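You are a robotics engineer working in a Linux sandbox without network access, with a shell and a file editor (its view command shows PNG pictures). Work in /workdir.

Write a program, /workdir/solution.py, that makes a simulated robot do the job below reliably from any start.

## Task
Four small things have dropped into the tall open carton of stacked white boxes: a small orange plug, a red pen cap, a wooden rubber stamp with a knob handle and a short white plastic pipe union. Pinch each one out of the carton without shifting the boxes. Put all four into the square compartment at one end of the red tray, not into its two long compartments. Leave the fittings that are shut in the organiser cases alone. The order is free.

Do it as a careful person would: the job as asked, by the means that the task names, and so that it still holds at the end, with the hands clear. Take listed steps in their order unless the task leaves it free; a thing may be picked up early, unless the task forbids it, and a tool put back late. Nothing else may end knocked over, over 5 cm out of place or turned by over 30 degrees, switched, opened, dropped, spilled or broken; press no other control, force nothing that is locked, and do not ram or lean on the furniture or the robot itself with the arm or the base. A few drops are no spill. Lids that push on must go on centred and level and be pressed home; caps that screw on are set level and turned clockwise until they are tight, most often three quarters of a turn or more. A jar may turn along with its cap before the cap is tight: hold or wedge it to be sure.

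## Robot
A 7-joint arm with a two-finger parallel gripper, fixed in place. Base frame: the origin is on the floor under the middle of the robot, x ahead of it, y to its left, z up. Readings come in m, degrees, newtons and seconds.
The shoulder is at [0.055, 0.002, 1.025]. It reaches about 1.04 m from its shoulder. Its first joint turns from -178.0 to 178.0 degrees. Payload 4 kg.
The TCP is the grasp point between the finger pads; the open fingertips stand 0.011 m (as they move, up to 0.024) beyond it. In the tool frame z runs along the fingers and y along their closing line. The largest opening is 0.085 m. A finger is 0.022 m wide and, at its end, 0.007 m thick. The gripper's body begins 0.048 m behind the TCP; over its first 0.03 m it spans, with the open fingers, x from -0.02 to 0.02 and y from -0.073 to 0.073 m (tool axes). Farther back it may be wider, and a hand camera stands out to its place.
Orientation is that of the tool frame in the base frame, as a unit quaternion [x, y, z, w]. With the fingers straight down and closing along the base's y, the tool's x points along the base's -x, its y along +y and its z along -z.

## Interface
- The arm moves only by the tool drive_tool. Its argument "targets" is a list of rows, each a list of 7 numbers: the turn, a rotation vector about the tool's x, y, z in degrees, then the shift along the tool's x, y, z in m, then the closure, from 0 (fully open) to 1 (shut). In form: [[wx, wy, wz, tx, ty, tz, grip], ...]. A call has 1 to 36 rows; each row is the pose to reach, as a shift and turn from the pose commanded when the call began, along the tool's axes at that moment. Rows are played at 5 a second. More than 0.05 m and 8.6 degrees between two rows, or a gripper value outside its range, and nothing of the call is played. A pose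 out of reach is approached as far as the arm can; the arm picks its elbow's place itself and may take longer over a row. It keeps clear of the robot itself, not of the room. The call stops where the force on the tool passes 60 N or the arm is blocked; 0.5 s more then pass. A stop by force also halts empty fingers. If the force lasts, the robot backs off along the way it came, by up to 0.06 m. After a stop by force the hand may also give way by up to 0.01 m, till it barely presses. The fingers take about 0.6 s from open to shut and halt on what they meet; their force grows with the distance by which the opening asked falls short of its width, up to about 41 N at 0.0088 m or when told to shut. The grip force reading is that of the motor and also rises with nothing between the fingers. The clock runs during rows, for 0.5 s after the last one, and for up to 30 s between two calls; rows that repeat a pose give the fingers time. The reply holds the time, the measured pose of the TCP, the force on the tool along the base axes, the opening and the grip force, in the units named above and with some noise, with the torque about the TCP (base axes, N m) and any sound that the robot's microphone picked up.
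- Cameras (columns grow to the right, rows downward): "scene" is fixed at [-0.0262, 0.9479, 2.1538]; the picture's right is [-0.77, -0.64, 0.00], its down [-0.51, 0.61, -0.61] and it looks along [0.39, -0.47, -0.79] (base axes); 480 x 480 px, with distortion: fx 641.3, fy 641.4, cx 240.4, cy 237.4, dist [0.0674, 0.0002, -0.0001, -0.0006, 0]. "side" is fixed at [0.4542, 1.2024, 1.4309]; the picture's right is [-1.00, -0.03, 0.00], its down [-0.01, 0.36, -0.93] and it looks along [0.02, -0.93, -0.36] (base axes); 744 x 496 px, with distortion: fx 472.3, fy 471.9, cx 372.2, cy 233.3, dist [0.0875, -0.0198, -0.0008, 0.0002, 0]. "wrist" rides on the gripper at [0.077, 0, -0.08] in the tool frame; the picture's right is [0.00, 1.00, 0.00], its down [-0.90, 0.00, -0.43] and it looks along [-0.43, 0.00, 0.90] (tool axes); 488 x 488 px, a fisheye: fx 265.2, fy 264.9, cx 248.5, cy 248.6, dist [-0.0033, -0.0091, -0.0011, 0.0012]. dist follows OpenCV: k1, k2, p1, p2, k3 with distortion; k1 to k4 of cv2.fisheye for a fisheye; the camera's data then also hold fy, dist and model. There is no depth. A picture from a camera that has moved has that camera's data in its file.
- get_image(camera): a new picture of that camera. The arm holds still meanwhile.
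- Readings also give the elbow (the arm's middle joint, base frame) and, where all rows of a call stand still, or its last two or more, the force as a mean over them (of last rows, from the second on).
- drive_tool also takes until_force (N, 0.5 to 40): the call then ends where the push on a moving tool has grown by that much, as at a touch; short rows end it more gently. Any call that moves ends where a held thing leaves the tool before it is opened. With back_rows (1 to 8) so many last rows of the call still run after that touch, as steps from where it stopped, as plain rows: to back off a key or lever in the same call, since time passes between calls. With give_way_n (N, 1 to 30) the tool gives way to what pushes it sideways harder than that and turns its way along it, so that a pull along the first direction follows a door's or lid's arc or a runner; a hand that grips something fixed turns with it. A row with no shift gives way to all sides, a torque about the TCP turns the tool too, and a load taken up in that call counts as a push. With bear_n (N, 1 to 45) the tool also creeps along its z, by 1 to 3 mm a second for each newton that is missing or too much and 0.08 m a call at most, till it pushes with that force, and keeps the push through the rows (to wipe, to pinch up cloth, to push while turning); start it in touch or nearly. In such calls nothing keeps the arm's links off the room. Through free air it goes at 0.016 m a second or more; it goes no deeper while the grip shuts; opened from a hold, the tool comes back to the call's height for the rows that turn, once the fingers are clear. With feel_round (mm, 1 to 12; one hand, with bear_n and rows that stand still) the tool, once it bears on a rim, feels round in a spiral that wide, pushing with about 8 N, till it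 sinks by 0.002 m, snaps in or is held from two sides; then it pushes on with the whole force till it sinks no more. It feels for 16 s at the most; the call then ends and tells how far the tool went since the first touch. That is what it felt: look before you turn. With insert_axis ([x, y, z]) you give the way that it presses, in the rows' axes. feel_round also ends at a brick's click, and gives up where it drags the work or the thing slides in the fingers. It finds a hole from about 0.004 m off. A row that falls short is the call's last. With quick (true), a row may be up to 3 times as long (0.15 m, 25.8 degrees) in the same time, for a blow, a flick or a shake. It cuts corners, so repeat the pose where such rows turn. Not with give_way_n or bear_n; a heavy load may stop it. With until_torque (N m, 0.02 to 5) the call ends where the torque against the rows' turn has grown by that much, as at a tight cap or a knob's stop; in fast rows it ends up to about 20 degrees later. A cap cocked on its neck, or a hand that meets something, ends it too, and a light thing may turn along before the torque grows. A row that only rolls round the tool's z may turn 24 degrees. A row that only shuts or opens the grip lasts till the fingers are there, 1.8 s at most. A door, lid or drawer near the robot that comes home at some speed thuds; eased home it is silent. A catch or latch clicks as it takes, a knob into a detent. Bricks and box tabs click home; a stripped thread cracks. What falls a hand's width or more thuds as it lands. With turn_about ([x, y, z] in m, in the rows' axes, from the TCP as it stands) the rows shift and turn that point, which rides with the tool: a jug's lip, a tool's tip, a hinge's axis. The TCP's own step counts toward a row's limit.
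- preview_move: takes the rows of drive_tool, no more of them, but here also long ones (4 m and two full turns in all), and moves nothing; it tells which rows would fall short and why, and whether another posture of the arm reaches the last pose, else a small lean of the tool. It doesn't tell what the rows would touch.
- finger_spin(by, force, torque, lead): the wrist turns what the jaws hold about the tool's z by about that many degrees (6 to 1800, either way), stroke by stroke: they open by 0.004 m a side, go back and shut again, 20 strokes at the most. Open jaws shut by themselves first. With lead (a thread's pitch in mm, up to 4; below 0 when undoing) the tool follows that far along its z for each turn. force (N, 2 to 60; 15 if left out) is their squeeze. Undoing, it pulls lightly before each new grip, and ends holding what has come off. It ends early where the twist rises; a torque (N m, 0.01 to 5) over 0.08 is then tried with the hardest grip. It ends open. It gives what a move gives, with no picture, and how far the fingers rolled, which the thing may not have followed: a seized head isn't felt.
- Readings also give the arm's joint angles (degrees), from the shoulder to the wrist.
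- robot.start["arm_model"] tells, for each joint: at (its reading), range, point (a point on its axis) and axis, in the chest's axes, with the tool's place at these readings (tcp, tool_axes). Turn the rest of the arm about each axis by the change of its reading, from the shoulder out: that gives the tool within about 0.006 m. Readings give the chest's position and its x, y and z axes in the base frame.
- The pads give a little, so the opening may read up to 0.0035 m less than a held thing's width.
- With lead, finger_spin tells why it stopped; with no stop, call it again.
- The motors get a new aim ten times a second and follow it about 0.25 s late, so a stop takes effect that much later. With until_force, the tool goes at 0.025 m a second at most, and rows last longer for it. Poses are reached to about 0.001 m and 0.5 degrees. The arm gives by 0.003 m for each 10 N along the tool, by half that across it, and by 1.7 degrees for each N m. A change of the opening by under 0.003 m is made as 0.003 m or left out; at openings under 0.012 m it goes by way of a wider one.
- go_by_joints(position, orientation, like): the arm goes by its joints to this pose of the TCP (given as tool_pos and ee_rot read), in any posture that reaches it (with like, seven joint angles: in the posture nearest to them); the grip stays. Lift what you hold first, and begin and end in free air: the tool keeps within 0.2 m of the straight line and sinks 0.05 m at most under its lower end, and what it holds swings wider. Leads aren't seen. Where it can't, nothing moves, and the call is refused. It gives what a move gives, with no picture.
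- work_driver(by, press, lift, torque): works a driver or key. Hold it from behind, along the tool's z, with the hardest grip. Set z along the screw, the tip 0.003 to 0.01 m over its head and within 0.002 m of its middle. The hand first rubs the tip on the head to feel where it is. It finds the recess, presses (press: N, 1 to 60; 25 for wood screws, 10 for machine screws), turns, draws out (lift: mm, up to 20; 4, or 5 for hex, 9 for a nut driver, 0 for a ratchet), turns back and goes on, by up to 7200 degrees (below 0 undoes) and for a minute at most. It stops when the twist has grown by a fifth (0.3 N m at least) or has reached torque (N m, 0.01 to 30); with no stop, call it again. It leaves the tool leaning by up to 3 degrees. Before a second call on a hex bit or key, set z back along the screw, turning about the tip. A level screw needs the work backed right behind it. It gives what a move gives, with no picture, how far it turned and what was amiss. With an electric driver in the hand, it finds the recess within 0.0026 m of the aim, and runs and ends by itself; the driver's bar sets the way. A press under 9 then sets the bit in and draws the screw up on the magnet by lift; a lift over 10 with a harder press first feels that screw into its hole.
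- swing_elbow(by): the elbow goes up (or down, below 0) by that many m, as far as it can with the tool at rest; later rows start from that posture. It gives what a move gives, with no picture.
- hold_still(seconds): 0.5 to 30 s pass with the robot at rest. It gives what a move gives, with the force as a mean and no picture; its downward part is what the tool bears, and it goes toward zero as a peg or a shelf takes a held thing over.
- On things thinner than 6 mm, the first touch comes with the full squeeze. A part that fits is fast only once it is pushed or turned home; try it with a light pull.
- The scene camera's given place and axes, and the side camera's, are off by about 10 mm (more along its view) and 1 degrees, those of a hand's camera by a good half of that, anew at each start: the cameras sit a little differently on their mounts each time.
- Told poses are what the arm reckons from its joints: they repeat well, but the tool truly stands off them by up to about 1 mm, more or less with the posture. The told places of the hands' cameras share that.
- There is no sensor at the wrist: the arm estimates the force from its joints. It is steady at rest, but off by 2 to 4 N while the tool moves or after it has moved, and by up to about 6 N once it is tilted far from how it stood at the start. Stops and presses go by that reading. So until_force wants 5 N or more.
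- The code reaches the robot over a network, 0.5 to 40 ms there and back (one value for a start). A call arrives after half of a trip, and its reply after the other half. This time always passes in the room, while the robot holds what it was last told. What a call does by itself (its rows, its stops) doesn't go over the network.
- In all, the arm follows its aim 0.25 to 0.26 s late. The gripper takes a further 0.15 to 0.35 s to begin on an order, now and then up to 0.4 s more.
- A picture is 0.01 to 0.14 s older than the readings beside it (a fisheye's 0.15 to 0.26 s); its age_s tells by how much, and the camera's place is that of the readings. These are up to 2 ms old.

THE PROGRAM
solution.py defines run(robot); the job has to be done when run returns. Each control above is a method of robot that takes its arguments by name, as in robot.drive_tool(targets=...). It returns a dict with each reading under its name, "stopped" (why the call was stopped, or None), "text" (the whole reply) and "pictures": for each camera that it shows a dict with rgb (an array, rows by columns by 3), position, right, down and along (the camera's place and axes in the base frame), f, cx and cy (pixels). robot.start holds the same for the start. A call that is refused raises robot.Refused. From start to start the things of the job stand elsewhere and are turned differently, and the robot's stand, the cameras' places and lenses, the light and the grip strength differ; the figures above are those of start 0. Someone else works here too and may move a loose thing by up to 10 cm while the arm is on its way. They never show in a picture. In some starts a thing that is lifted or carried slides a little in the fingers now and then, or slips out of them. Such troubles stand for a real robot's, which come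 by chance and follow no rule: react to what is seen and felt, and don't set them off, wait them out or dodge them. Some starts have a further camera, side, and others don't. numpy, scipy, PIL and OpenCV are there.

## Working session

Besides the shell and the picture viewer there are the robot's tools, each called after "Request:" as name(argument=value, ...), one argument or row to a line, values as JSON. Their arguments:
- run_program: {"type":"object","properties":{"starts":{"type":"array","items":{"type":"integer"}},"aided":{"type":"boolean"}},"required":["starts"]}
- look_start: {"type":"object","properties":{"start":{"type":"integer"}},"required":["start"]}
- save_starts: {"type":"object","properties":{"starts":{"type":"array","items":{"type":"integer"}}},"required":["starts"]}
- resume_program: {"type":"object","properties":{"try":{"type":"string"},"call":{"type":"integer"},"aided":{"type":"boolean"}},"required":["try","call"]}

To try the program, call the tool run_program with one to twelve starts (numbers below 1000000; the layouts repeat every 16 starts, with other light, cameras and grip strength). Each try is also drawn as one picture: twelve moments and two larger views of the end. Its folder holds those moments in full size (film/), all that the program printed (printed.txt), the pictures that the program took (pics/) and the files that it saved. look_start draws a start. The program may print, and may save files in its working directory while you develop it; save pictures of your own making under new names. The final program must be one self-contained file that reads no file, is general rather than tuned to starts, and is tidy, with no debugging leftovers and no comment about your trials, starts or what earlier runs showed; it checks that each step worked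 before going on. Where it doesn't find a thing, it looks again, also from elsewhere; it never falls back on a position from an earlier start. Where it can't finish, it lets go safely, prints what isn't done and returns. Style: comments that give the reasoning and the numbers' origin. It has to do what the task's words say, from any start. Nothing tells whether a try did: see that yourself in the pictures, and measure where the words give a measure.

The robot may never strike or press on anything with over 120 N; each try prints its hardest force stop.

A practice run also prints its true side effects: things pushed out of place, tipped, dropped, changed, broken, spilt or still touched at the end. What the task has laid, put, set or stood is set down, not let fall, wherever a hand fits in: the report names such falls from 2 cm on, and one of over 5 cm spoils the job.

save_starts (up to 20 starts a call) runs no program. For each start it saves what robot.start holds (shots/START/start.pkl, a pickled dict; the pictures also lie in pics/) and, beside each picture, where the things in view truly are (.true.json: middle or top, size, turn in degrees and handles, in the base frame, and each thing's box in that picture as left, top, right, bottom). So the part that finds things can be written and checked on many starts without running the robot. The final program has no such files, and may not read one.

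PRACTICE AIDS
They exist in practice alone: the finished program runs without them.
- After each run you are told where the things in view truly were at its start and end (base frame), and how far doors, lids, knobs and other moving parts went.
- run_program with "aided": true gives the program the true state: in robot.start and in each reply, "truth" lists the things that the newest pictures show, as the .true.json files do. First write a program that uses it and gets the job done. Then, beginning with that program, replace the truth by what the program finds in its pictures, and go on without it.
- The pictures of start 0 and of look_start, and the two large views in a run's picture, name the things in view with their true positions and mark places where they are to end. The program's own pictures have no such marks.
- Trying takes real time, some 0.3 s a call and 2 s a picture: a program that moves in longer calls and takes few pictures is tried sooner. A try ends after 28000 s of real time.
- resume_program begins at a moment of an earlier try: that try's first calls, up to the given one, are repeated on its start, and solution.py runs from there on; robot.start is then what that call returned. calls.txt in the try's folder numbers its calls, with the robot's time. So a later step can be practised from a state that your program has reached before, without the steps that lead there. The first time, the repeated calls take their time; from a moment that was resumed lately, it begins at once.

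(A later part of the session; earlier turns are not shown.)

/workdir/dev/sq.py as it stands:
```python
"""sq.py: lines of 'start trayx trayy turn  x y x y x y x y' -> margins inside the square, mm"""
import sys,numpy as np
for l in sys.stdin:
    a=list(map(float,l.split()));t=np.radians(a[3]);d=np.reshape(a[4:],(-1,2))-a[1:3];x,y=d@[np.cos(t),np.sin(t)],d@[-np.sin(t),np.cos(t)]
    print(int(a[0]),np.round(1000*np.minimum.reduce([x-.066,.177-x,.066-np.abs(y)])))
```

View /workdir/runs/031_start260339/film.png

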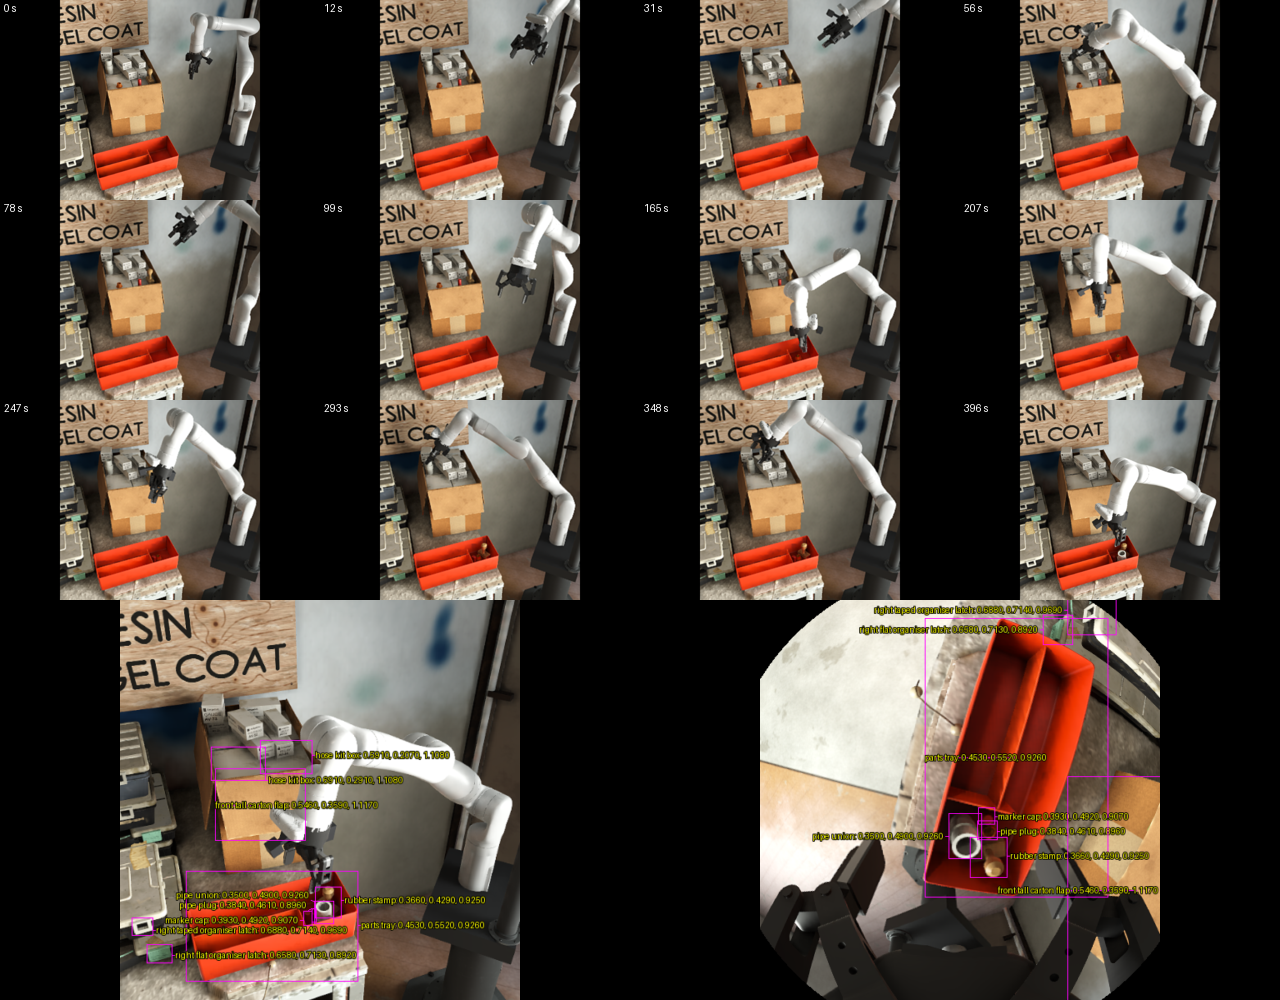

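View /workdir/runs/031_start87437/film.png

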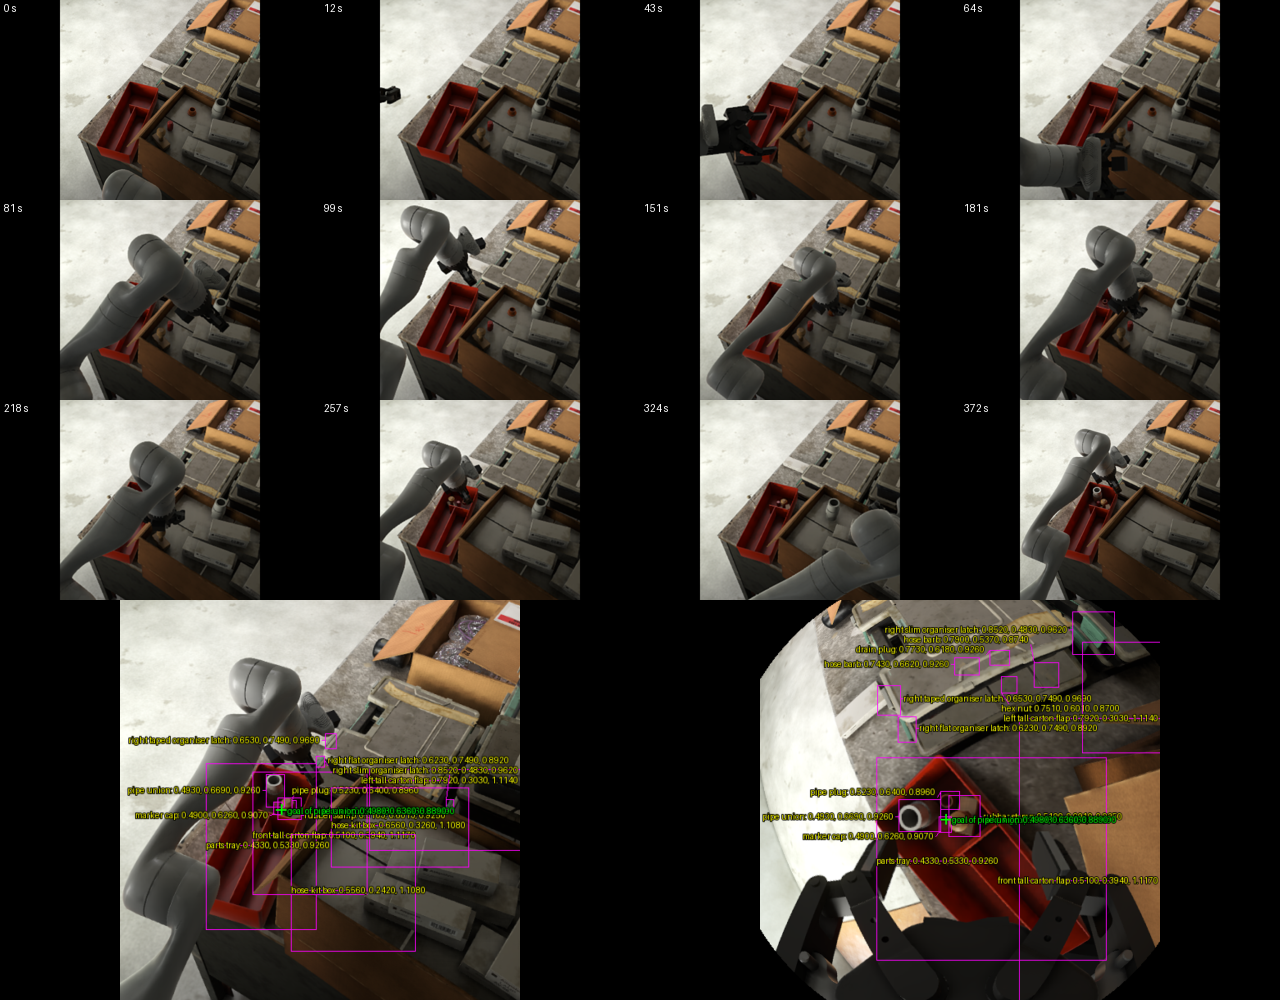

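Request:
run_program(
  starts=[314160,27185,618035,141428,70710,866023,57724],
)

```text
start 314160: the program ran to its end; ended at 316 s after 157 calls; force stops 0; side effects: none; picture: runs/032_start314160/film.png
truly, at the start (base frame, m): pipe plug middle [0.601, 0.389, 1.163], turned -135.0 degrees; parts tray middle [0.419, 0.523, 0.926], turned 55.0 degrees; rubber stamp middle [0.477, 0.279, 1.192], turned -45.0 degrees; marker cap middle [0.506, 0.342, 1.174], turned -135.0 degrees; pipe union middle [0.676, 0.355, 1.193], turned 95.0 degrees; right tall carton flap middle [0.526, 0.145, 1.117], turned to 262.0 degrees (shut 0.0, open 190.0); diode box middle [0.594, 0.189, 1.212], turned -129.0 degrees; relay box middle [0.591, 0.209, 1.176], turned -131.0 degrees; hose kit box middle [0.521, 0.278, 1.108], turned -140.0 degrees; hose kit box middle [0.655, 0.117, 1.11], turned -140.0 degrees; breaker box middle [0.686, 0.088, 1.171], turned -140.0 degrees; lamp box middle [0.703, 0.098, 1.202], turned -53.0 degrees; level sender box middle [0.652, 0.234, 1.177], turned -126.0 degrees; tall carton middle [0.638, 0.239, 1.035], turned -135.0 degrees; solenoid box middle [0.664, 0.244, 1.218], turned -122.0 degrees; front tall carton flap middle [0.475, 0.43, 1.117], turned to 243.5 degrees (shut 0.0, open 190.0)
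truly, at the end (base frame, m): pipe plug middle [0.476, 0.641, 0.896], turned -83.0 degrees; parts tray middle [0.419, 0.523, 0.926], turned 55.0 degrees; rubber stamp middle [0.447, 0.613, 0.925], turned -37.0 degrees; marker cap middle [0.489, 0.613, 0.907], turned -99.0 degrees; pipe union middle [0.52, 0.633, 0.926], turned 119.0 degrees; front tall carton flap middle [0.475, 0.43, 1.117], turned to 243.6 degrees (shut 0.0, open 190.0); right taped organiser latch middle [0.617, 0.784, 0.969], turned to -0.0 degrees (shut 0.0, open 75.0); right flat organiser latch middle [0.587, 0.784, 0.892], turned to -0.0 degrees (shut 0.0, open 75.0); hose kit box middle [0.62, 0.361, 1.108], turned -140.0 degrees; hose kit box middle [0.521, 0.278, 1.108], turned -140.0 degrees; hose barb middle [0.708, 0.697, 0.926], turned -116.0 degrees; drain plug middle [0.738, 0.654, 0.926], turned -118.0 degrees; hex nut middle [0.716, 0.636, 0.87], turned -133.0 degrees; hose barb middle [0.755, 0.573, 0.874], turned -125.0 degrees
truly, parts that move: right tall carton flap turns from 0 (shut) to 190 (open) degrees: 262 at the start, 262 to 262 on the way, 262 at the end; front tall carton flap turns from 0 (shut) to 190 (open) degrees: 243.5 at the start, 243.5 to 243.6 on the way, 243.6 at the end; back tall carton flap turns from 0 (shut) to 190 (open) degrees: 262 at the start, 262 to 262 on the way, 262 at the end; left tall carton flap turns from 0 (shut) to 190 (open) degrees: 256 at the start, 256 to 256 on the way, 256 at the end; right taped organiser latch turns from 0 (shut) to 75 (open) degrees: -0 at the start, -0 to -0 on the way, -0 at the end; right grey organiser latch turns from 0 (shut) to 75 (open) degrees: -0 at the start, -0 to -0 on the way, -0 at the end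; right flat organiser latch turns from 0 (shut) to 75 (open) degrees: -0 at the start, -0 to -0 on the way, -0 at the end; right scuffed organiser latch turns from 0 (shut) to 75 (open) degrees: -0 at the start, -0 to -0 on the way, -0 at the end
All four things are in the square compartment.

start 27185: the program ran to its end; ended at 322 s after 167 calls; force stops 0; side effects: none; picture: runs/032_start27185/film.png
truly, at the start (base frame, m): pipe plug middle [0.672, 0.318, 1.163], turned -135.0 degrees; parts tray middle [0.453, 0.552, 0.926], turned -135.0 degrees; rubber stamp middle [0.548, 0.209, 1.192], turned -45.0 degrees; marker cap middle [0.577, 0.271, 1.174], turned -135.0 degrees; pipe union middle [0.75, 0.267, 1.193], turned 146.0 degrees; right tall carton flap middle [0.596, 0.075, 1.117], turned to 262.0 degrees (shut 0.0, open 190.0); hose kit box middle [0.591, 0.207, 1.108], turned -140.0 degrees; relay box middle [0.662, 0.138, 1.176], turned -131.0 degrees; diode box middle [0.664, 0.118, 1.212], turned -129.0 degrees; hose kit box middle [0.726, 0.046, 1.11], turned -140.0 degrees; breaker box middle [0.757, 0.017, 1.171], turned -140.0 degrees; level sender box middle [0.723, 0.164, 1.177], turned -126.0 degrees; tall carton middle [0.709, 0.168, 1.035], turned -135.0 degrees; front tall carton flap middle [0.545, 0.359, 1.117], turned to 243.5 degrees (shut 0.0, open 190.0); lamp box middle [0.774, 0.028, 1.202], turned -53.0 degrees; solenoid box middle [0.735, 0.173, 1.218], turned -122.0 degrees
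truly, at the end (base frame, m): pipe plug middle [0.345, 0.442, 0.899], turned 146.0 degrees; parts tray middle [0.453, 0.552, 0.926], turned -135.0 degrees; rubber stamp middle [0.353, 0.502, 0.925], turned 46.0 degrees; marker cap middle [0.391, 0.483, 0.907], turned -124.0 degrees; pipe union middle [0.389, 0.444, 0.926], turned 81.0 degrees; front tall carton flap middle [0.545, 0.359, 1.117], turned to 243.6 degrees (shut 0.0, open 190.0); right taped organiser latch middle [0.688, 0.714, 0.969], turned to -0.0 degrees (shut 0.0, open 75.0); right flat organiser latch middle [0.658, 0.713, 0.892], turned to -0.0 degrees (shut 0.0, open 75.0); hose kit box middle [0.591, 0.207, 1.108], turned -140.0 degrees; hose kit box middle [0.692, 0.291, 1.108], turned -140.0 degrees
truly, parts that move: right tall carton flap turns from 0 (shut) to 190 (open) degrees: 262 at the start, 262 to 262 on the way, 262 at the end; front tall carton flap turns from 0 (shut) to 190 (open) degrees: 243.5 at the start, 243.5 to 243.6 on the way, 243.6 at the end; back tall carton flap turns from 0 (shut) to 190 (open) degrees: 262 at the start, 262 to 262 on the way, 262 at the end; left tall carton flap turns from 0 (shut) to 190 (open) degrees: 256 at the start, 256 to 256 on the way, 256 at the end; right taped organiser latch turns from 0 (shut) to 75 (open) degrees: -0 at the start, -0 to -0 on the way, -0 at the end; right flat organiser latch turns from 0 (shut) to 75 (open) degrees: -0 at the start, -0 to -0 on the way, -0 at the end; right grey organiser latch turns from 0 (shut) to 75 (open) degrees: -0 at the start, -0 to -0 on the way, -0 at the end
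the orange plug slipped; looking again
the pipe union has gone from its place; looking again
All four things are in the square compartment.

start 618035: the program ran to its end; ended at 300 s after 150 calls; force stops 0; side effects: none; picture: runs/032_start618035/film.png
truly, at the start (base frame, m): pipe plug middle [0.672, 0.318, 1.163], turned -135.0 degrees; parts tray middle [0.453, 0.552, 0.926], turned -135.0 degrees; rubber stamp middle [0.548, 0.209, 1.192], turned -45.0 degrees; marker cap middle [0.577, 0.271, 1.174], turned -135.0 degrees; pipe union middle [0.798, 0.218, 1.196], turned -37.0 degrees; right tall carton flap middle [0.596, 0.075, 1.117], turned to 262.0 degrees (shut 0.0, open 190.0); hose kit box middle [0.591, 0.207, 1.108], turned -140.0 degrees; relay box middle [0.662, 0.138, 1.176], turned -131.0 degrees; diode box middle [0.664, 0.118, 1.212], turned -129.0 degrees; hose kit box middle [0.726, 0.046, 1.11], turned -140.0 degrees; breaker box middle [0.757, 0.017, 1.171], turned -140.0 degrees; level sender box middle [0.723, 0.164, 1.177], turned -126.0 degrees; tall carton middle [0.709, 0.168, 1.035], turned -135.0 degrees; lamp box middle [0.774, 0.028, 1.202], turned -53.0 degrees; front tall carton flap middle [0.545, 0.359, 1.117], turned to 243.5 degrees (shut 0.0, open 190.0); solenoid box middle [0.735, 0.173, 1.218], turned -122.0 degrees
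truly, at the end (base frame, m): pipe plug middle [0.389, 0.485, 0.896], turned -122.0 degrees; parts tray middle [0.453, 0.552, 0.926], turned -135.0 degrees; rubber stamp middle [0.386, 0.439, 0.925], turned -155.0 degrees; marker cap middle [0.356, 0.461, 0.907], turned -108.0 degrees; pipe union middle [0.351, 0.503, 0.926], turned 93.0 degrees; front tall carton flap middle [0.545, 0.359, 1.117], turned to 243.6 degrees (shut 0.0, open 190.0); hose kit box middle [0.691, 0.291, 1.108], turned -140.0 degrees; hose kit box middle [0.591, 0.207, 1.108], turned -140.0 degrees; right taped organiser latch middle [0.688, 0.714, 0.969], turned to -0.0 degrees (shut 0.0, open 75.0); relay box middle [0.662, 0.138, 1.176], turned -131.0 degrees; right flat organiser latch middle [0.658, 0.713, 0.892], turned to -0.0 degrees (shut 0.0, open 75.0); level sender box middle [0.723, 0.164, 1.177], turned -126.0 degrees; tall carton middle [0.709, 0.168, 1.035], turned -135.0 degrees; solenoid box middle [0.735, 0.173, 1.218], turned -122.0 degrees; hose barb middle [0.779, 0.626, 0.926], turned -116.0 degrees; diode box middle [0.664, 0.118, 1.212], turned -129.0 degrees
truly, parts that move: right tall carton flap turns from 0 (shut) to 190 (open) degrees: 262 at the start, 262 to 262 on the way, 262 at the end; front tall carton flap turns from 0 (shut) to 190 (open) degrees: 243.5 at the start, 243.5 to 243.6 on the way, 243.6 at the end; left tall carton flap turns from 0 (shut) to 190 (open) degrees: 256 at the start, 256 to 256 on the way, 256 at the end; back tall carton flap turns from 0 (shut) to 190 (open) degrees: 262 at the start, 262 to 262 on the way, 262 at the end; right taped organiser latch turns from 0 (shut) to 75 (open) degrees: -0 at the start, -0 to -0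 on the way, -0 at the end; right flat organiser latch turns from 0 (shut) to 75 (open) degrees: -0 at the start, -0 to -0 on the way, -0 at the end
All four things are in the square compartment.

start 141428: the program ran to its end; ended at 534 s after 224 calls; force stops 0; side effects: none; picture: runs/032_start141428/film.png
truly, at the start (base frame, m): pipe plug middle [0.636, 0.424, 1.163], turned -135.0 degrees; parts tray middle [0.417, 0.658, 0.926], turned -135.0 degrees; rubber stamp middle [0.506, 0.334, 1.192], turned 59.0 degrees; marker cap middle [0.542, 0.377, 1.174], turned -135.0 degrees; pipe union middle [0.744, 0.357, 1.193], turned -125.0 degrees; right tall carton flap middle [0.561, 0.181, 1.117], turned to 262.0 degrees (shut 0.0, open 190.0); diode box middle [0.629, 0.224, 1.212], turned -129.0 degrees; relay box middle [0.626, 0.245, 1.176], turned -131.0 degrees; hose kit box middle [0.556, 0.313, 1.108], turned -140.0 degrees; hose kit box middle [0.691, 0.152, 1.11], turned -140.0 degrees; breaker box middle [0.721, 0.123, 1.171], turned -140.0 degrees; lamp box middle [0.739, 0.134, 1.202], turned -53.0 degrees; level sender box middle [0.688, 0.27, 1.177], turned -126.0 degrees; tall carton middle [0.673, 0.274, 1.035], turned -135.0 degrees; solenoid box middle [0.699, 0.279, 1.218], turned -122.0 degrees; front tall carton flap middle [0.51, 0.465, 1.117], turned to 243.5 degrees (shut 0.0, open 190.0)
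truly, at the end (base frame, m): pipe plug middle [0.346, 0.593, 0.896], turned -118.0 degrees; parts tray middle [0.418, 0.658, 0.926], turned -135.0 degrees; rubber stamp middle [0.342, 0.536, 0.925], turned 18.0 degrees; marker cap middle [0.328, 0.57, 0.894], turned 68.0 degrees; pipe union middle [0.314, 0.609, 0.926], turned -53.0 degrees; front tall carton flap middle [0.511, 0.464, 1.116], turned to 244.5 degrees (shut 0.0, open 190.0); hose kit box middle [0.556, 0.313, 1.108], turned -140.0 degrees; hose kit box middle [0.656, 0.396, 1.108], turned -140.0 degrees; relay box middle [0.626, 0.245, 1.176], turned -131.0 degrees; right tall carton flap middle [0.561, 0.181, 1.117], turned to 262.0 degrees (shut 0.0, open 190.0); level sender box middle [0.688, 0.27, 1.177], turned -126.0 degrees; diode box middle [0.629, 0.224, 1.212], turned -129.0 degrees; tall carton middle [0.673, 0.274, 1.035], turned -135.0 degrees; solenoid box middle [0.699, 0.279, 1.218], turned -122.0 degrees; right taped organiser latch middle [0.653, 0.82, 0.969], turned to -0.0 degrees (shut 0.0, open 75.0); left tall carton flap middle [0.792, 0.374, 1.114], turned to 256.0 degrees (shut 0.0, open 190.0)
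truly, parts that move: right tall carton flap turns from 0 (shut) to 190 (open) degrees: 262 at the start, 262 to 262 on the way, 262 at the end; front tall carton flap turns from 0 (shut) to 190 (open) degrees: 243.5 at the start, 243.5 to 244.5 on the way, 244.5 at the end; left tall carton flap turns from 0 (shut) to 190 (open) degrees: 256 at the start, 256 to 256 on the way, 256 at the end; back tall carton flap turns from 0 (shut) to 190 (open) degrees: 262 at the start, 262 to 262 on the way, 262 at the end; right taped organiser latch turns from 0 (shut) to 75 (open) degrees: -0 at the start, -0 to -0 on the way, -0 at the end; right flat organiser latch turns from 0 (shut) to 75 (open) degrees: -0 at the start, -0 to -0 on the way, -0 at the end
the red pen cap slipped; looking again
All four things are in the square compartment.

start 70710: the program ran to its end; ended at 315 s after 149 calls; force stops 0; side effects: none; picture: runs/032_start70710/film.png
truly, at the start (base frame, m): pipe plug middle [0.636, 0.354, 1.163], turned -135.0 degrees; parts tray middle [0.424, 0.525, 0.926], turned -118.0 degrees; rubber stamp middle [0.491, 0.28, 1.192], turned 116.0 degrees; marker cap middle [0.542, 0.307, 1.174], turned -135.0 degrees; pipe union middle [0.736, 0.292, 1.193], turned 8.0 degrees; right tall carton flap middle [0.561, 0.11, 1.117], turned to 262.0 degrees (shut 0.0, open 190.0); hose kit box middle [0.556, 0.243, 1.108], turned -140.0 degrees; diode box middle [0.629, 0.154, 1.212], turned -129.0 degrees; relay box middle [0.626, 0.174, 1.176], turned -131.0 degrees; hose kit box middle [0.691, 0.081, 1.11], turned -140.0 degrees; breaker box middle [0.721, 0.052, 1.171], turned -140.0 degrees; level sender box middle [0.688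, 0.199, 1.177], turned -126.0 degrees; lamp box middle [0.739, 0.063, 1.202], turned -53.0 degrees; tall carton middle [0.673, 0.204, 1.035], turned -135.0 degrees; solenoid box middle [0.699, 0.209, 1.218], turned -122.0 degrees; front tall carton flap middle [0.51, 0.394, 1.117], turned to 243.5 degrees (shut 0.0, open 190.0)
truly, at the end (base frame, m): pipe plug middle [0.384, 0.446, 0.896], turned -118.0 degrees; parts tray middle [0.424, 0.525, 0.926], turned -118.0 degrees; rubber stamp middle [0.345, 0.447, 0.925], turned -130.0 degrees; marker cap middle [0.36, 0.416, 0.907], turned -86.0 degrees; pipe union middle [0.395, 0.395, 0.926], turned -65.0 degrees; front tall carton flap middle [0.51, 0.394, 1.117], turned to 243.6 degrees (shut 0.0, open 190.0); hose kit box middle [0.656, 0.326, 1.108], turned -140.0 degrees; hose kit box middle [0.556, 0.243, 1.108], turned -140.0 degrees; relay box middle [0.626, 0.174, 1.176], turned -131.0 degrees; level sender box middle [0.688, 0.199, 1.177], turned -126.0 degrees; right taped organiser latch middle [0.653, 0.749, 0.969], turned to -0.0 degrees (shut 0.0, open 75.0); tall carton middle [0.673, 0.204, 1.035], turned -135.0 degrees; solenoid box middle [0.699, 0.209, 1.218], turned -122.0 degrees; diode box middle [0.629, 0.154, 1.212], turned -129.0 degrees; right tall carton flap middle [0.561, 0.11, 1.117], turned to 262.0 degrees (shut 0.0, open 190.0); left tall carton flap middle [0.792, 0.303, 1.114], turned to 256.0 degrees (shut 0.0, open 190.0)
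truly, parts that move: right tall carton flap turns from 0 (shut) to 190 (open) degrees: 262 at the start, 262 to 262 on the way, 262 at the end; front tall carton flap turns from 0 (shut) to 190 (open) degrees: 243.5 at the start, 243.5 to 243.6 on the way, 243.6 at the end; left tall carton flap turns from 0 (shut) to 190 (open) degrees: 256 at the start, 256 to 256 on the way, 256 at the end; back tall carton flap turns from 0 (shut) to 190 (open) degrees: 262 at the start, 262 to 262 on the way, 262 at the end; right taped organiser latch turns from 0 (shut) to 75 (open) degrees: -0 at the start, -0 to -0 on the way, -0 at the end; right flat organiser latch turns from 0 (shut) to 75 (open) degrees: -0 at the start, -0 to -0 on the way, -0 at the end
All four things are in the square compartment.

start 866023: the program ran to its end; ended at 304 s after 157 calls; force stops 0; side effects: none; picture: runs/032_start866023/film.png
truly, at the start (base frame, m): pipe plug middle [0.566, 0.354, 1.163], turned -45.0 degrees; parts tray middle [0.332, 0.134, 0.926], turned -45.0 degrees; rubber stamp middle [0.675, 0.23, 1.192], turned 45.0 degrees; marker cap middle [0.613, 0.259, 1.174], turned -45.0 degrees; pipe union middle [0.629, 0.46, 1.193], turned 122.0 degrees; front tall carton flap middle [0.525, 0.227, 1.117], turned to 243.5 degrees (shut 0.0, open 190.0); hose kit box middle [0.677, 0.273, 1.108], turned -50.0 degrees
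truly, at the end (base frame, m): pipe plug middle [0.42, 0.066, 0.896], turned -90.0 degrees; parts tray middle [0.332, 0.134, 0.926], turned -45.0 degrees; rubber stamp middle [0.384, 0.035, 0.925], turned -65.0 degrees; marker cap middle [0.45, 0.08, 0.907], turned -40.0 degrees; pipe union middle [0.435, 0.028, 0.926], turned 57.0 degrees; front tall carton flap middle [0.525, 0.227, 1.117], turned to 243.6 degrees (shut 0.0, open 190.0); hose kit box middle [0.677, 0.273, 1.108], turned -50.0 degrees; hose kit box middle [0.593, 0.373, 1.108], turned -50.0 degrees; right tall carton flap middle [0.809, 0.278, 1.117], turned to 262.0 degrees (shut 0.0, open 190.0); relay box middle [0.745, 0.343, 1.176], turned -41.0 degrees; diode box middle [0.766, 0.346, 1.212], turned -39.0 degrees; level sender box middle [0.72, 0.405, 1.177], turned -36.0 degrees; tall carton middle [0.716, 0.39, 1.035], turned -45.0 degrees; solenoid box middle [0.71, 0.416, 1.218], turned -32.0 degrees
truly, parts that move: front tall carton flap turns from 0 (shut) to 190 (open) degrees: 243.5 at the start, 243.5 to 243.6 on the way, 243.6 at the end; right grey organiser latch turns from 0 (shut) to 75 (open) degrees: -0 at the start, -0 to -0 on the way, -0 at the end; right taped organiser latch turns from 0 (shut) to 75 (open) degrees: -0 at the start, -0 to -0 on the way, -0 at the end; left tall carton flap turns from 0 (shut) to 190 (open) degrees: 256 at the start, 256 to 256 on the way, 256 at the end; right tall carton flap turns from 0 (shut) to 190 (open) degrees: 262 at the start, 262 to 262 on the way, 262 at the end; right scuffed organiser latch turns from 0 (shut) to 75 (open) degrees: -0 at the start, -0 to -0 on the way, -0 at the end; right flat organiser latch turns from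 0 (shut) to 75 (open) degrees: -0 at the start, -0 to -0 on the way, -0 at the end
All four things are in the square compartment.

start 57724: the program ran to its end; ended at 298 s after 148 calls; force stops 0; side effects: none; picture: runs/032_start57724/film.png
truly, at the start (base frame, m): pipe plug middle [0.7, -0.2, 1.163], turned -180.0 degrees; parts tray middle [0.71, 0.12, 0.926], turned 180.0 degrees; rubber stamp middle [0.535, -0.19, 1.192], turned -90.0 degrees; marker cap middle [0.6, -0.166, 1.174], turned -180.0 degrees; pipe union middle [0.726, -0.303, 1.193], turned 163.0 degrees; front tall carton flap middle [0.64, -0.082, 1.117], turned to 243.5 degrees (shut 0.0, open 190.0); hose kit box middle [0.565, -0.222, 1.108], turned 175.0 degrees; hose kit box middle [0.694, -0.233, 1.108], turned 175.0 degrees; right tall carton flap middle [0.474, -0.319, 1.117], turned to 262.0 degrees (shut 0.0, open 190.0); relay box middle [0.566, -0.32, 1.176], turned -176.0 degrees
truly, at the end (base frame, m): pipe plug middle [0.571, 0.118, 0.896], turned -169.0 degrees; parts tray middle [0.71, 0.12, 0.926], turned 180.0 degrees; rubber stamp middle [0.603, 0.083, 0.925], turned -170.0 degrees; marker cap middle [0.619, 0.124, 0.907], turned -159.0 degrees; pipe union middle [0.594, 0.153, 0.926], turned -87.0 degrees; front tall carton flap middle [0.639, -0.082, 1.117], turned to 243.6 degrees (shut 0.0, open 190.0); hose kit box middle [0.694, -0.233, 1.108], turned 175.0 degrees; hose kit box middle [0.565, -0.221, 1.108], turned 175.0 degrees; right taped organiser latch middle [0.991, 0.068, 0.969], turned to -0.0 degrees (shut 0.0, open 75.0); right flat organiser latch middle [0.97, 0.089, 0.892], turned to -0.0 degrees (shut 0.0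, open 75.0); relay box middle [0.566, -0.32, 1.176], turned -176.0 degrees; hose barb middle [0.993, -0.058, 0.926], turned -161.0 degrees; level sender box middle [0.627, -0.346, 1.177], turned -171.0 degrees; tall carton middle [0.62, -0.332, 1.035], turned 180.0 degrees; solenoid box middle [0.642, -0.347, 1.218], turned -167.0 degrees; hex nut middle [0.956, -0.107, 0.87], turned -178.0 degrees
truly, parts that move: front tall carton flap turns from 0 (shut) to 190 (open) degrees: 243.5 at the start, 243.5 to 243.6 on the way, 243.6 at the end; right tall carton flap turns from 0 (shut) to 190 (open) degrees: 262 at the start, 262 to 262 on the way, 262 at the end; left tall carton flap turns from 0 (shut) to 190 (open) degrees: 256 at the start, 256 to 256.1 on the way, 256.1 at the end; back tall carton flap turns from 0 (shut) to 190 (open) degrees: 262 at the start, 262 to 262 on the way, 262 at the end; right taped organiser latch turns from 0 (shut) to 75 (open) degrees: -0 at the start, -0 to -0 on the way, -0 at the end; right flat organiser latch turns from 0 (shut) to 75 (open) degrees: -0 at the start, -0 to -0 on the way, -0 at the end
All four things are in the square compartment.
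```

```bash
cd /workdir && python dev/sq.py <<'E'
314160 0.419 0.523 55 0.476 0.641 0.447 0.613 0.489 0.613 0.52 0.633
27185 0.453 0.552 -135 0.345 0.442 0.353 0.502 0.391 0.483 0.389 0.444
618035 0.453 0.552 -135 0.389 0.485 0.386 0.439 0.356 0.461 0.351 0.503
141428 0.418 0.658 -135 0.346 0.593 0.342 0.536 0.328 0.57 0.314 0.609
70710 0.424 0.525 -118 0.384 0.446 0.345 0.447 0.36 0.416 0.395 0.395
866023 0.332 0.134 -45 0.42 0.066 0.384 0.035 0.45 0.08 0.435 0.028
57724 0.71 0.12 180 0.571 0.118 0.603 0.083 0.619 0.124 0.594 0.153
E
md5sum solution.py runs/03[12]_*/solution.py | awk '{print $1}' | uniq -c; ls runs/032_start141428/pics | wc -l; ls runs/032_start141428/film; awk '{printf "%s:%s:%s ", $1,$2,substr($4,1,4)}' runs/032_start141428/calls.txt | fold -w 200
```

```text
314160 [45. 24. 48. 29.]
27185 [23. 31. 27. 35.]
618035 [27. 33. 44. 29.]
141428 [31. 33. 51. 27.]
70710 [23. 33. 51. 31.]
866023 [44. 33. 21. 29.]
57724 [38. 29. 25. 33.]
     15 33ccc2fad44aedcc7ab141ffaec557f1
120
00_0s.png
01_22s.png
02_42s.png
03_66s.png
04_86s.png
05_135s.png
06_162s.png
07_207s.png
08_265s.png
09_367s.png
10_433s.png
11_534s.png
1:0.1:get_ 2:1.4:driv 3:4.9:driv 4:9.8:go_b 5:10.8:hold 6:10.8:get_ 7:12.7:go_b 8:13.7:hold 9:13.8:get_ 10:16.4:go_b 11:17.5:hold 12:17.5:get_ 13:20.6:go_b 14:21.6:hold 15:21.6:get_ 16:27.1:go_b 17:28
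.1:hold 18:28.2:get_ 19:30.1:go_b 20:31.1:hold 21:31.1:get_ 22:33.9:go_b 23:34.9:hold 24:34.9:get_ 25:42.4:go_b 26:43.5:hold 27:43.5:get_ 28:48.1:go_b 29:49.1:hold 30:49.1:get_ 31:51.4:go_b 32:52.4:ho
ld 33:52.4:get_ 34:55.0:driv 35:55.0:get_ 36:58.1:driv 37:58.1:get_ 38:60.1:driv 39:60.1:get_ 40:62.5:driv 41:62.5:get_ 42:64.6:go_b 43:65.6:hold 44:65.6:get_ 45:67.9:go_b 46:68.9:hold 47:68.9:get_ 48
:71.2:go_b 49:72.2:hold 50:72.2:get_ 51:74.4:go_b 52:75.4:hold 53:75.4:get_ 54:80.3:go_b 55:81.3:hold 56:81.4:get_ 57:86.4:go_b 58:87.4:hold 59:87.4:get_ 60:91.7:go_b 61:92.7:hold 62:92.7:get_ 63:95.0
:driv 64:95.1:get_ 65:98.6:driv 66:98.6:get_ 67:103.3:go_b 68:104.3:hold 69:104.4:get_ 70:135.2:driv 71:139.9:go_b 72:140.9:hold 73:140.9:get_ 74:144.4:driv 75:144.4:get_ 76:146.6:driv 77:148.1:driv 7
8:149.4:driv 79:152.8:driv 80:155.8:driv 81:155.8:get_ 82:157.8:driv 83:162.2:driv 84:166.3:driv 85:168.0:driv 86:170.1:driv 87:170.1:get_ 88:174.2:driv 89:177.3:driv 90:178.7:driv 91:180.2:driv 92:18
0.2:get_ 93:183.2:driv 94:183.2:get_ 95:185.5:driv 96:186.7:driv 97:187.9:driv 98:191.8:driv 99:193.3:hold 100:195.3:hold 101:200.8:driv 102:203.1:driv 103:203.1:get_ 104:203.9:driv 105:205.6:driv 106
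:206.9:driv 107:206.9:get_ 108:212.1:go_b 109:213.1:hold 110:213.1:get_ 111:217.2:go_b 112:218.2:hold 113:218.2:get_ 114:250.2:driv 115:265.2:driv 116:266.4:driv 117:267.6:driv 118:268.9:driv 119:270.
3:driv 120:272.0:driv 121:272.1:get_ 122:303.4:driv 123:304.7:driv 124:306.0:driv 125:307.4:driv 126:308.6:driv 127:309.9:driv 128:311.3:driv 129:312.7:driv 130:314.0:driv 131:315.2:driv 132:316.4:dri
v 133:317.4:driv 134:318.8:driv 135:320.2:driv 136:321.6:driv 137:323.0:driv 138:328.5:driv 139:331.3:driv 140:340.8:driv 141:342.1:driv 142:343.4:driv 143:344.8:driv 144:346.7:driv 145:348.6:driv 146
:348.6:get_ 147:367.1:driv 148:367.1:get_ 149:371.5:driv 150:371.5:get_ 151:373.6:driv 152:374.9:driv 153:379.7:driv 154:385.5:driv 155:388.0:driv 156:388.0:get_ 157:390.2:driv 158:394.8:driv 159:399.
9:driv 160:401.8:driv 161:403.9:driv 162:404.0:get_ 163:407.5:driv 164:410.3:driv 165:416.8:driv 166:416.8:get_ 167:420.1:driv 168:420.1:get_ 169:422.2:driv 170:423.5:driv 171:424.6:driv 172:427.8:dri
v 173:430.7:driv 174:430.7:get_ 175:432.6:driv 176:436.9:driv 177:438.8:driv 178:442.8:driv 179:442.9:get_ 180:447.4:go_b 181:448.4:hold 182:448.4:get_ 183:452.6:go_b 184:453.6:hold 185:453.6:get_ 186
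:457.6:go_b 187:458.6:hold 188:458.6:get_ 189:466.3:driv 190:466.3:get_ 191:468.2:driv 192:472.5:driv 193:475.8:driv 194:477.8:driv 195:479.9:driv 196:479.9:get_ 197:486.2:driv 198:491.2:driv 199:493.
1:driv 200:493.1:get_ 201:496.3:driv 202:496.3:get_ 203:498.4:driv 204:499.4:driv 205:500.5:driv 206:505.6:driv 207:508.6:driv 208:508.6:get_ 209:510.5:driv 210:514.8:driv 211:517.6:driv 212:519.3:dri
v 213:521.0:driv 214:523.1:driv 215:523.1:get_ 216:525.8:driv 217:527.9:driv 218:527.9:get_ 219:530.2:driv 220:530.2:get_ 221:533.5:driv 222:533.6:get_ 
```

View /workdir/runs/032_start141428/film.png

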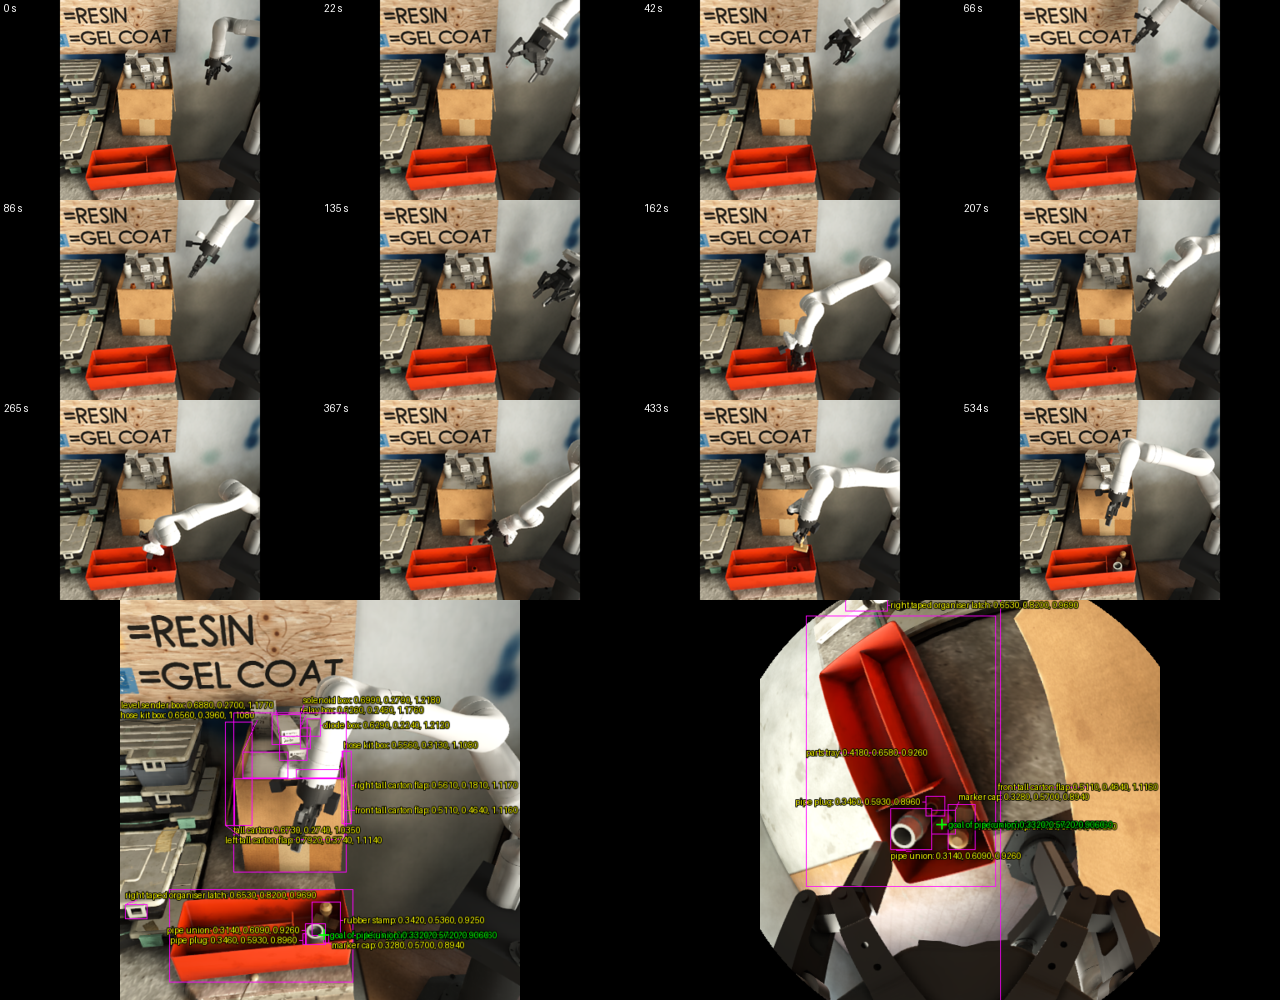

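```bash
cd /workdir && for r in 031_start48201 032_start27185; do echo $r; awk '$1>66{printf "%s:%s:%s ", $1,$2,substr($4,1,4)}' runs/$r/calls.txt | fold -w 200; echo; ls runs/$r/pics | grep png | tr '\n' ' ' | fold -w 200; echo; done
```

```text
031_start48201
67:100.5:get_ 68:104.0:go_b 69:105.0:hold 70:105.0:get_ 71:137.4:driv 72:140.9:go_b 73:141.9:hold 74:142.0:get_ 75:145.6:driv 76:145.6:get_ 77:147.8:driv 78:149.0:driv 79:150.4:driv 80:153.9:driv 81:1
56.9:driv 82:156.9:get_ 83:159.1:driv 84:163.4:driv 85:167.7:driv 86:169.4:driv 87:171.5:driv 88:171.5:get_ 89:176.2:driv 90:179.8:driv 91:181.3:driv 92:181.3:get_ 93:184.3:driv 94:184.3:get_ 95:186.5
:driv 96:187.5:driv 97:188.6:driv 98:191.5:driv 99:193.0:hold 100:195.1:hold 101:197.9:driv 102:200.2:driv 103:200.2:get_ 104:204.8:go_b 105:205.8:hold 106:205.9:get_ 107:209.8:go_b 108:210.9:hold 109
:210.9:get_ 110:214.2:go_b 111:215.2:hold 112:215.2:get_ 113:235.9:driv 114:237.7:driv 115:242.0:driv 116:242.0:get_ 117:245.3:driv 118:245.3:get_ 119:247.5:driv 120:248.4:driv 121:249.4:driv 122:255.
0:driv 123:257.9:driv 124:257.9:get_ 125:259.6:driv 126:263.9:driv 127:267.3:driv 128:269.2:driv 129:271.3:driv 130:271.3:get_ 131:274.5:driv 132:279.4:driv 133:281.4:driv 134:281.4:get_ 135:284.3:dri
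v 136:284.3:get_ 137:286.7:driv 138:287.8:driv 139:289.3:driv 140:294.1:driv 141:297.0:driv 142:297.0:get_ 143:298.8:go_b 144:299.8:hold 145:304.2:driv 146:307.5:driv 147:309.5:driv 148:311.6:driv 149
:311.6:get_ 150:317.9:go_b 151:319.0:hold 152:320.9:driv 153:320.9:get_ 154:325.9:go_b 155:326.9:hold 156:326.9:get_ 157:331.1:driv 158:331.1:get_ 
000_scene.png 000_side.png 000_wrist.png 001_scene.png 008_wrist.png 011_wrist.png 015_wrist.png 018_wrist.png 022_wrist.png 025_wrist.png 030_wrist.png 034_wrist.png 037_wrist.png 041_wrist.png 045_w
rist.png 047_wrist.png 050_wrist.png 052_wrist.png 056_wrist.png 059_wrist.png 063_wrist.png 067_wrist.png 069_wrist.png 073_wrist.png 077_wrist.png 080_wrist.png 083_wrist.png 086_wrist.png 091_wrist
.png 094_wrist.png 101_wrist.png 108_wrist.png 113_wrist.png 115_wrist.png 126_wrist.png 129_wrist.png 133_wrist.png 136_wrist.png 141_wrist.png 143_wrist.png 150_wrist.png 157_wrist.png 162_wrist.png
 164_wrist.png 171_wrist.png 178_wrist.png 183_wrist.png 186_wrist.png 188_wrist.png 
032_start27185
67:98.9:get_ 68:130.8:driv 69:133.8:go_b 70:134.8:hold 71:134.8:get_ 72:138.3:driv 73:138.3:get_ 74:140.5:driv 75:141.5:driv 76:142.8:driv 77:146.1:driv 78:148.1:driv 79:149.6:hold 80:151.6:hold 81:15
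4.4:driv 82:157.2:driv 83:157.2:get_ 84:160.5:driv 85:160.5:get_ 86:164.3:go_b 87:165.3:hold 88:165.3:get_ 89:169.9:go_b 90:171.0:hold 91:171.0:get_ 92:180.0:driv 93:181.4:driv 94:185.7:driv 95:185.7:
get_ 96:188.7:driv 97:188.7:get_ 98:190.8:driv 99:192.1:driv 100:193.1:driv 101:196.0:driv 102:198.9:driv 103:198.9:get_ 104:200.9:driv 105:205.2:driv 106:209.4:driv 107:211.3:driv 108:213.4:driv 109:
213.4:get_ 110:216.9:driv 111:220.8:driv 112:222.7:driv 113:222.7:get_ 114:225.9:driv 115:225.9:get_ 116:228.1:driv 117:229.1:driv 118:230.1:driv 119:233.2:driv 120:236.1:driv 121:236.1:get_ 122:238.0
:driv 123:242.4:driv 124:245.9:driv 125:247.8:driv 126:249.9:driv 127:249.9:get_ 128:253.1:driv 129:258.2:driv 130:260.1:driv 131:260.1:get_ 132:263.2:hold 133:264.9:driv 134:266.9:driv 135:266.9:get_
 136:269.2:driv 137:269.2:get_ 138:272.4:driv 139:272.4:get_ 140:274.7:driv 141:274.8:get_ 142:278.1:driv 143:280.3:driv 144:280.3:get_ 145:283.4:driv 146:283.4:get_ 147:285.8:driv 148:286.8:driv 149:
287.9:driv 150:290.8:driv 151:293.7:driv 152:293.7:get_ 153:295.6:driv 154:299.9:driv 155:303.8:driv 156:305.5:driv 157:307.6:driv 158:307.6:get_ 159:313.6:driv 160:315.7:driv 161:315.7:get_ 162:319.1
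:driv 163:319.1:get_ 164:322.0:driv 165:322.0:get_ 
000_scene.png 000_side.png 000_wrist.png 001_scene.png 007_wrist.png 011_wrist.png 014_wrist.png 020_wrist.png 024_wrist.png 027_wrist.png 031_wrist.png 035_wrist.png 038_wrist.png 042_wrist.png 044_w
rist.png 047_wrist.png 049_wrist.png 052_wrist.png 054_wrist.png 058_wrist.png 062_wrist.png 066_wrist.png 068_wrist.png 072_wrist.png 074_wrist.png 077_wrist.png 080_wrist.png 084_wrist.png 089_wrist
.png 092_wrist.png 104_wrist.png 106_wrist.png 110_wrist.png 113_wrist.png 118_wrist.png 120_wrist.png 127_wrist.png 135_wrist.png 139_wrist.png 142_wrist.png 148_wrist.png 155_wrist.png 160_wrist.png
 165_wrist.png 167_wrist.png 169_wrist.png 171_wrist.png 174_wrist.png 177_wrist.png 183_wrist.png 190_wrist.png 193_wrist.png 196_wrist.png 198_wrist.png 
```

```bash
cd /workdir && for r in 031_start9046 031_start260339; do echo $r; awk '$1>66{printf "%s%s ", $1,substr($4,1,2)}' runs/$r/calls.txt | fold -w 200; echo; done; python - <<'E'
from PIL import Image
import glob
rows=[]
for r in ['031_start9046']:
    fs=sorted(glob.glob(f'/workdir/runs/{r}/pics/*_wrist.png'))[25:]
    W=8; s=200
    im=Image.new('RGB',(W*s,((len(fs)+W-1)//W)*s))
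    for i,f in enumerate(fs): im.paste(Image.open(f).resize((s,s)),((i%W)*s,(i//W)*s))
    im.save('/workdir/dev/w.png'); print(len(fs))
E
md5sum solution.py
```

```text
031_start9046
67ge 68dr 69dr 70ge 71dr 72ge 73dr 74dr 75dr 76ge 77dr 78ge 79dr 80dr 81dr 82dr 83dr 84dr 85ge 86dr 87dr 88dr 89dr 90dr 91ge 92dr 93dr 94dr 95dr 96ge 97dr 98ge 99dr 100dr 101dr 102dr 103dr 104ge 105dr
 106dr 107dr 108dr 109dr 110ge 111dr 112dr 113dr 114ge 115dr 116ge 117dr 118dr 119ho 120dr 121go 122ho 123dr 124dr 125ge 126go 127ho 128ge 129go 130ho 131ge 132dr 133ge 134dr 135dr 136ge 137dr 138ge 1
39dr 140dr 141dr 142dr 143dr 144ge 145dr 146dr 147dr 148dr 149dr 150ge 151dr 152dr 153dr 154ge 155dr 156ge 157dr 158dr 159dr 160dr 161dr 162ge 163dr 164dr 165dr 166dr 167dr 168dr 169dr 170dr 171ge 172
dr 173dr 174ge 175go 176ho 177ge 178dr 179ge 
031_start260339
67dr 68go 69ho 70ge 71dr 72ge 73dr 74dr 75dr 76dr 77dr 78ge 79dr 80dr 81ho 82ho 83dr 84dr 85dr 86ge 87go 88ho 89ge 90go 91ho 92ge 93go 94ho 95ge 96dr 97dr 98dr 99dr 100ge 101dr 102ge 103dr 104dr 105dr
 106dr 107dr 108ge 109dr 110dr 111dr 112dr 113dr 114ge 115dr 116dr 117dr 118ge 119dr 120ge 121dr 122dr 123dr 124dr 125dr 126ge 127dr 128dr 129dr 130dr 131dr 132ge 133dr 134dr 135dr 136ge 137dr 138ge 1
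39dr 140dr 141ho 142ho 143dr 144go 145ho 146dr 147dr 148ge 149dr 150ge 151dr 152ge 153dr 154ge 155dr 156dr 157ge 158dr 159ge 160dr 161dr 162dr 163dr 164ho 165ho 166dr 167dr 168ge 169dr 170ge 171dr 172
ge 173dr 174ge 175dr 176dr 177ge 178dr 179ge 180dr 181dr 182dr 183dr 184dr 185sw 186ge 187dr 188dr 189dr 190dr 191dr 192ge 193dr 194dr 195ge 196dr 197ge 198dr 199ge 
27
33ccc2fad44aedcc7ab141ffaec557f1  solution.py
```

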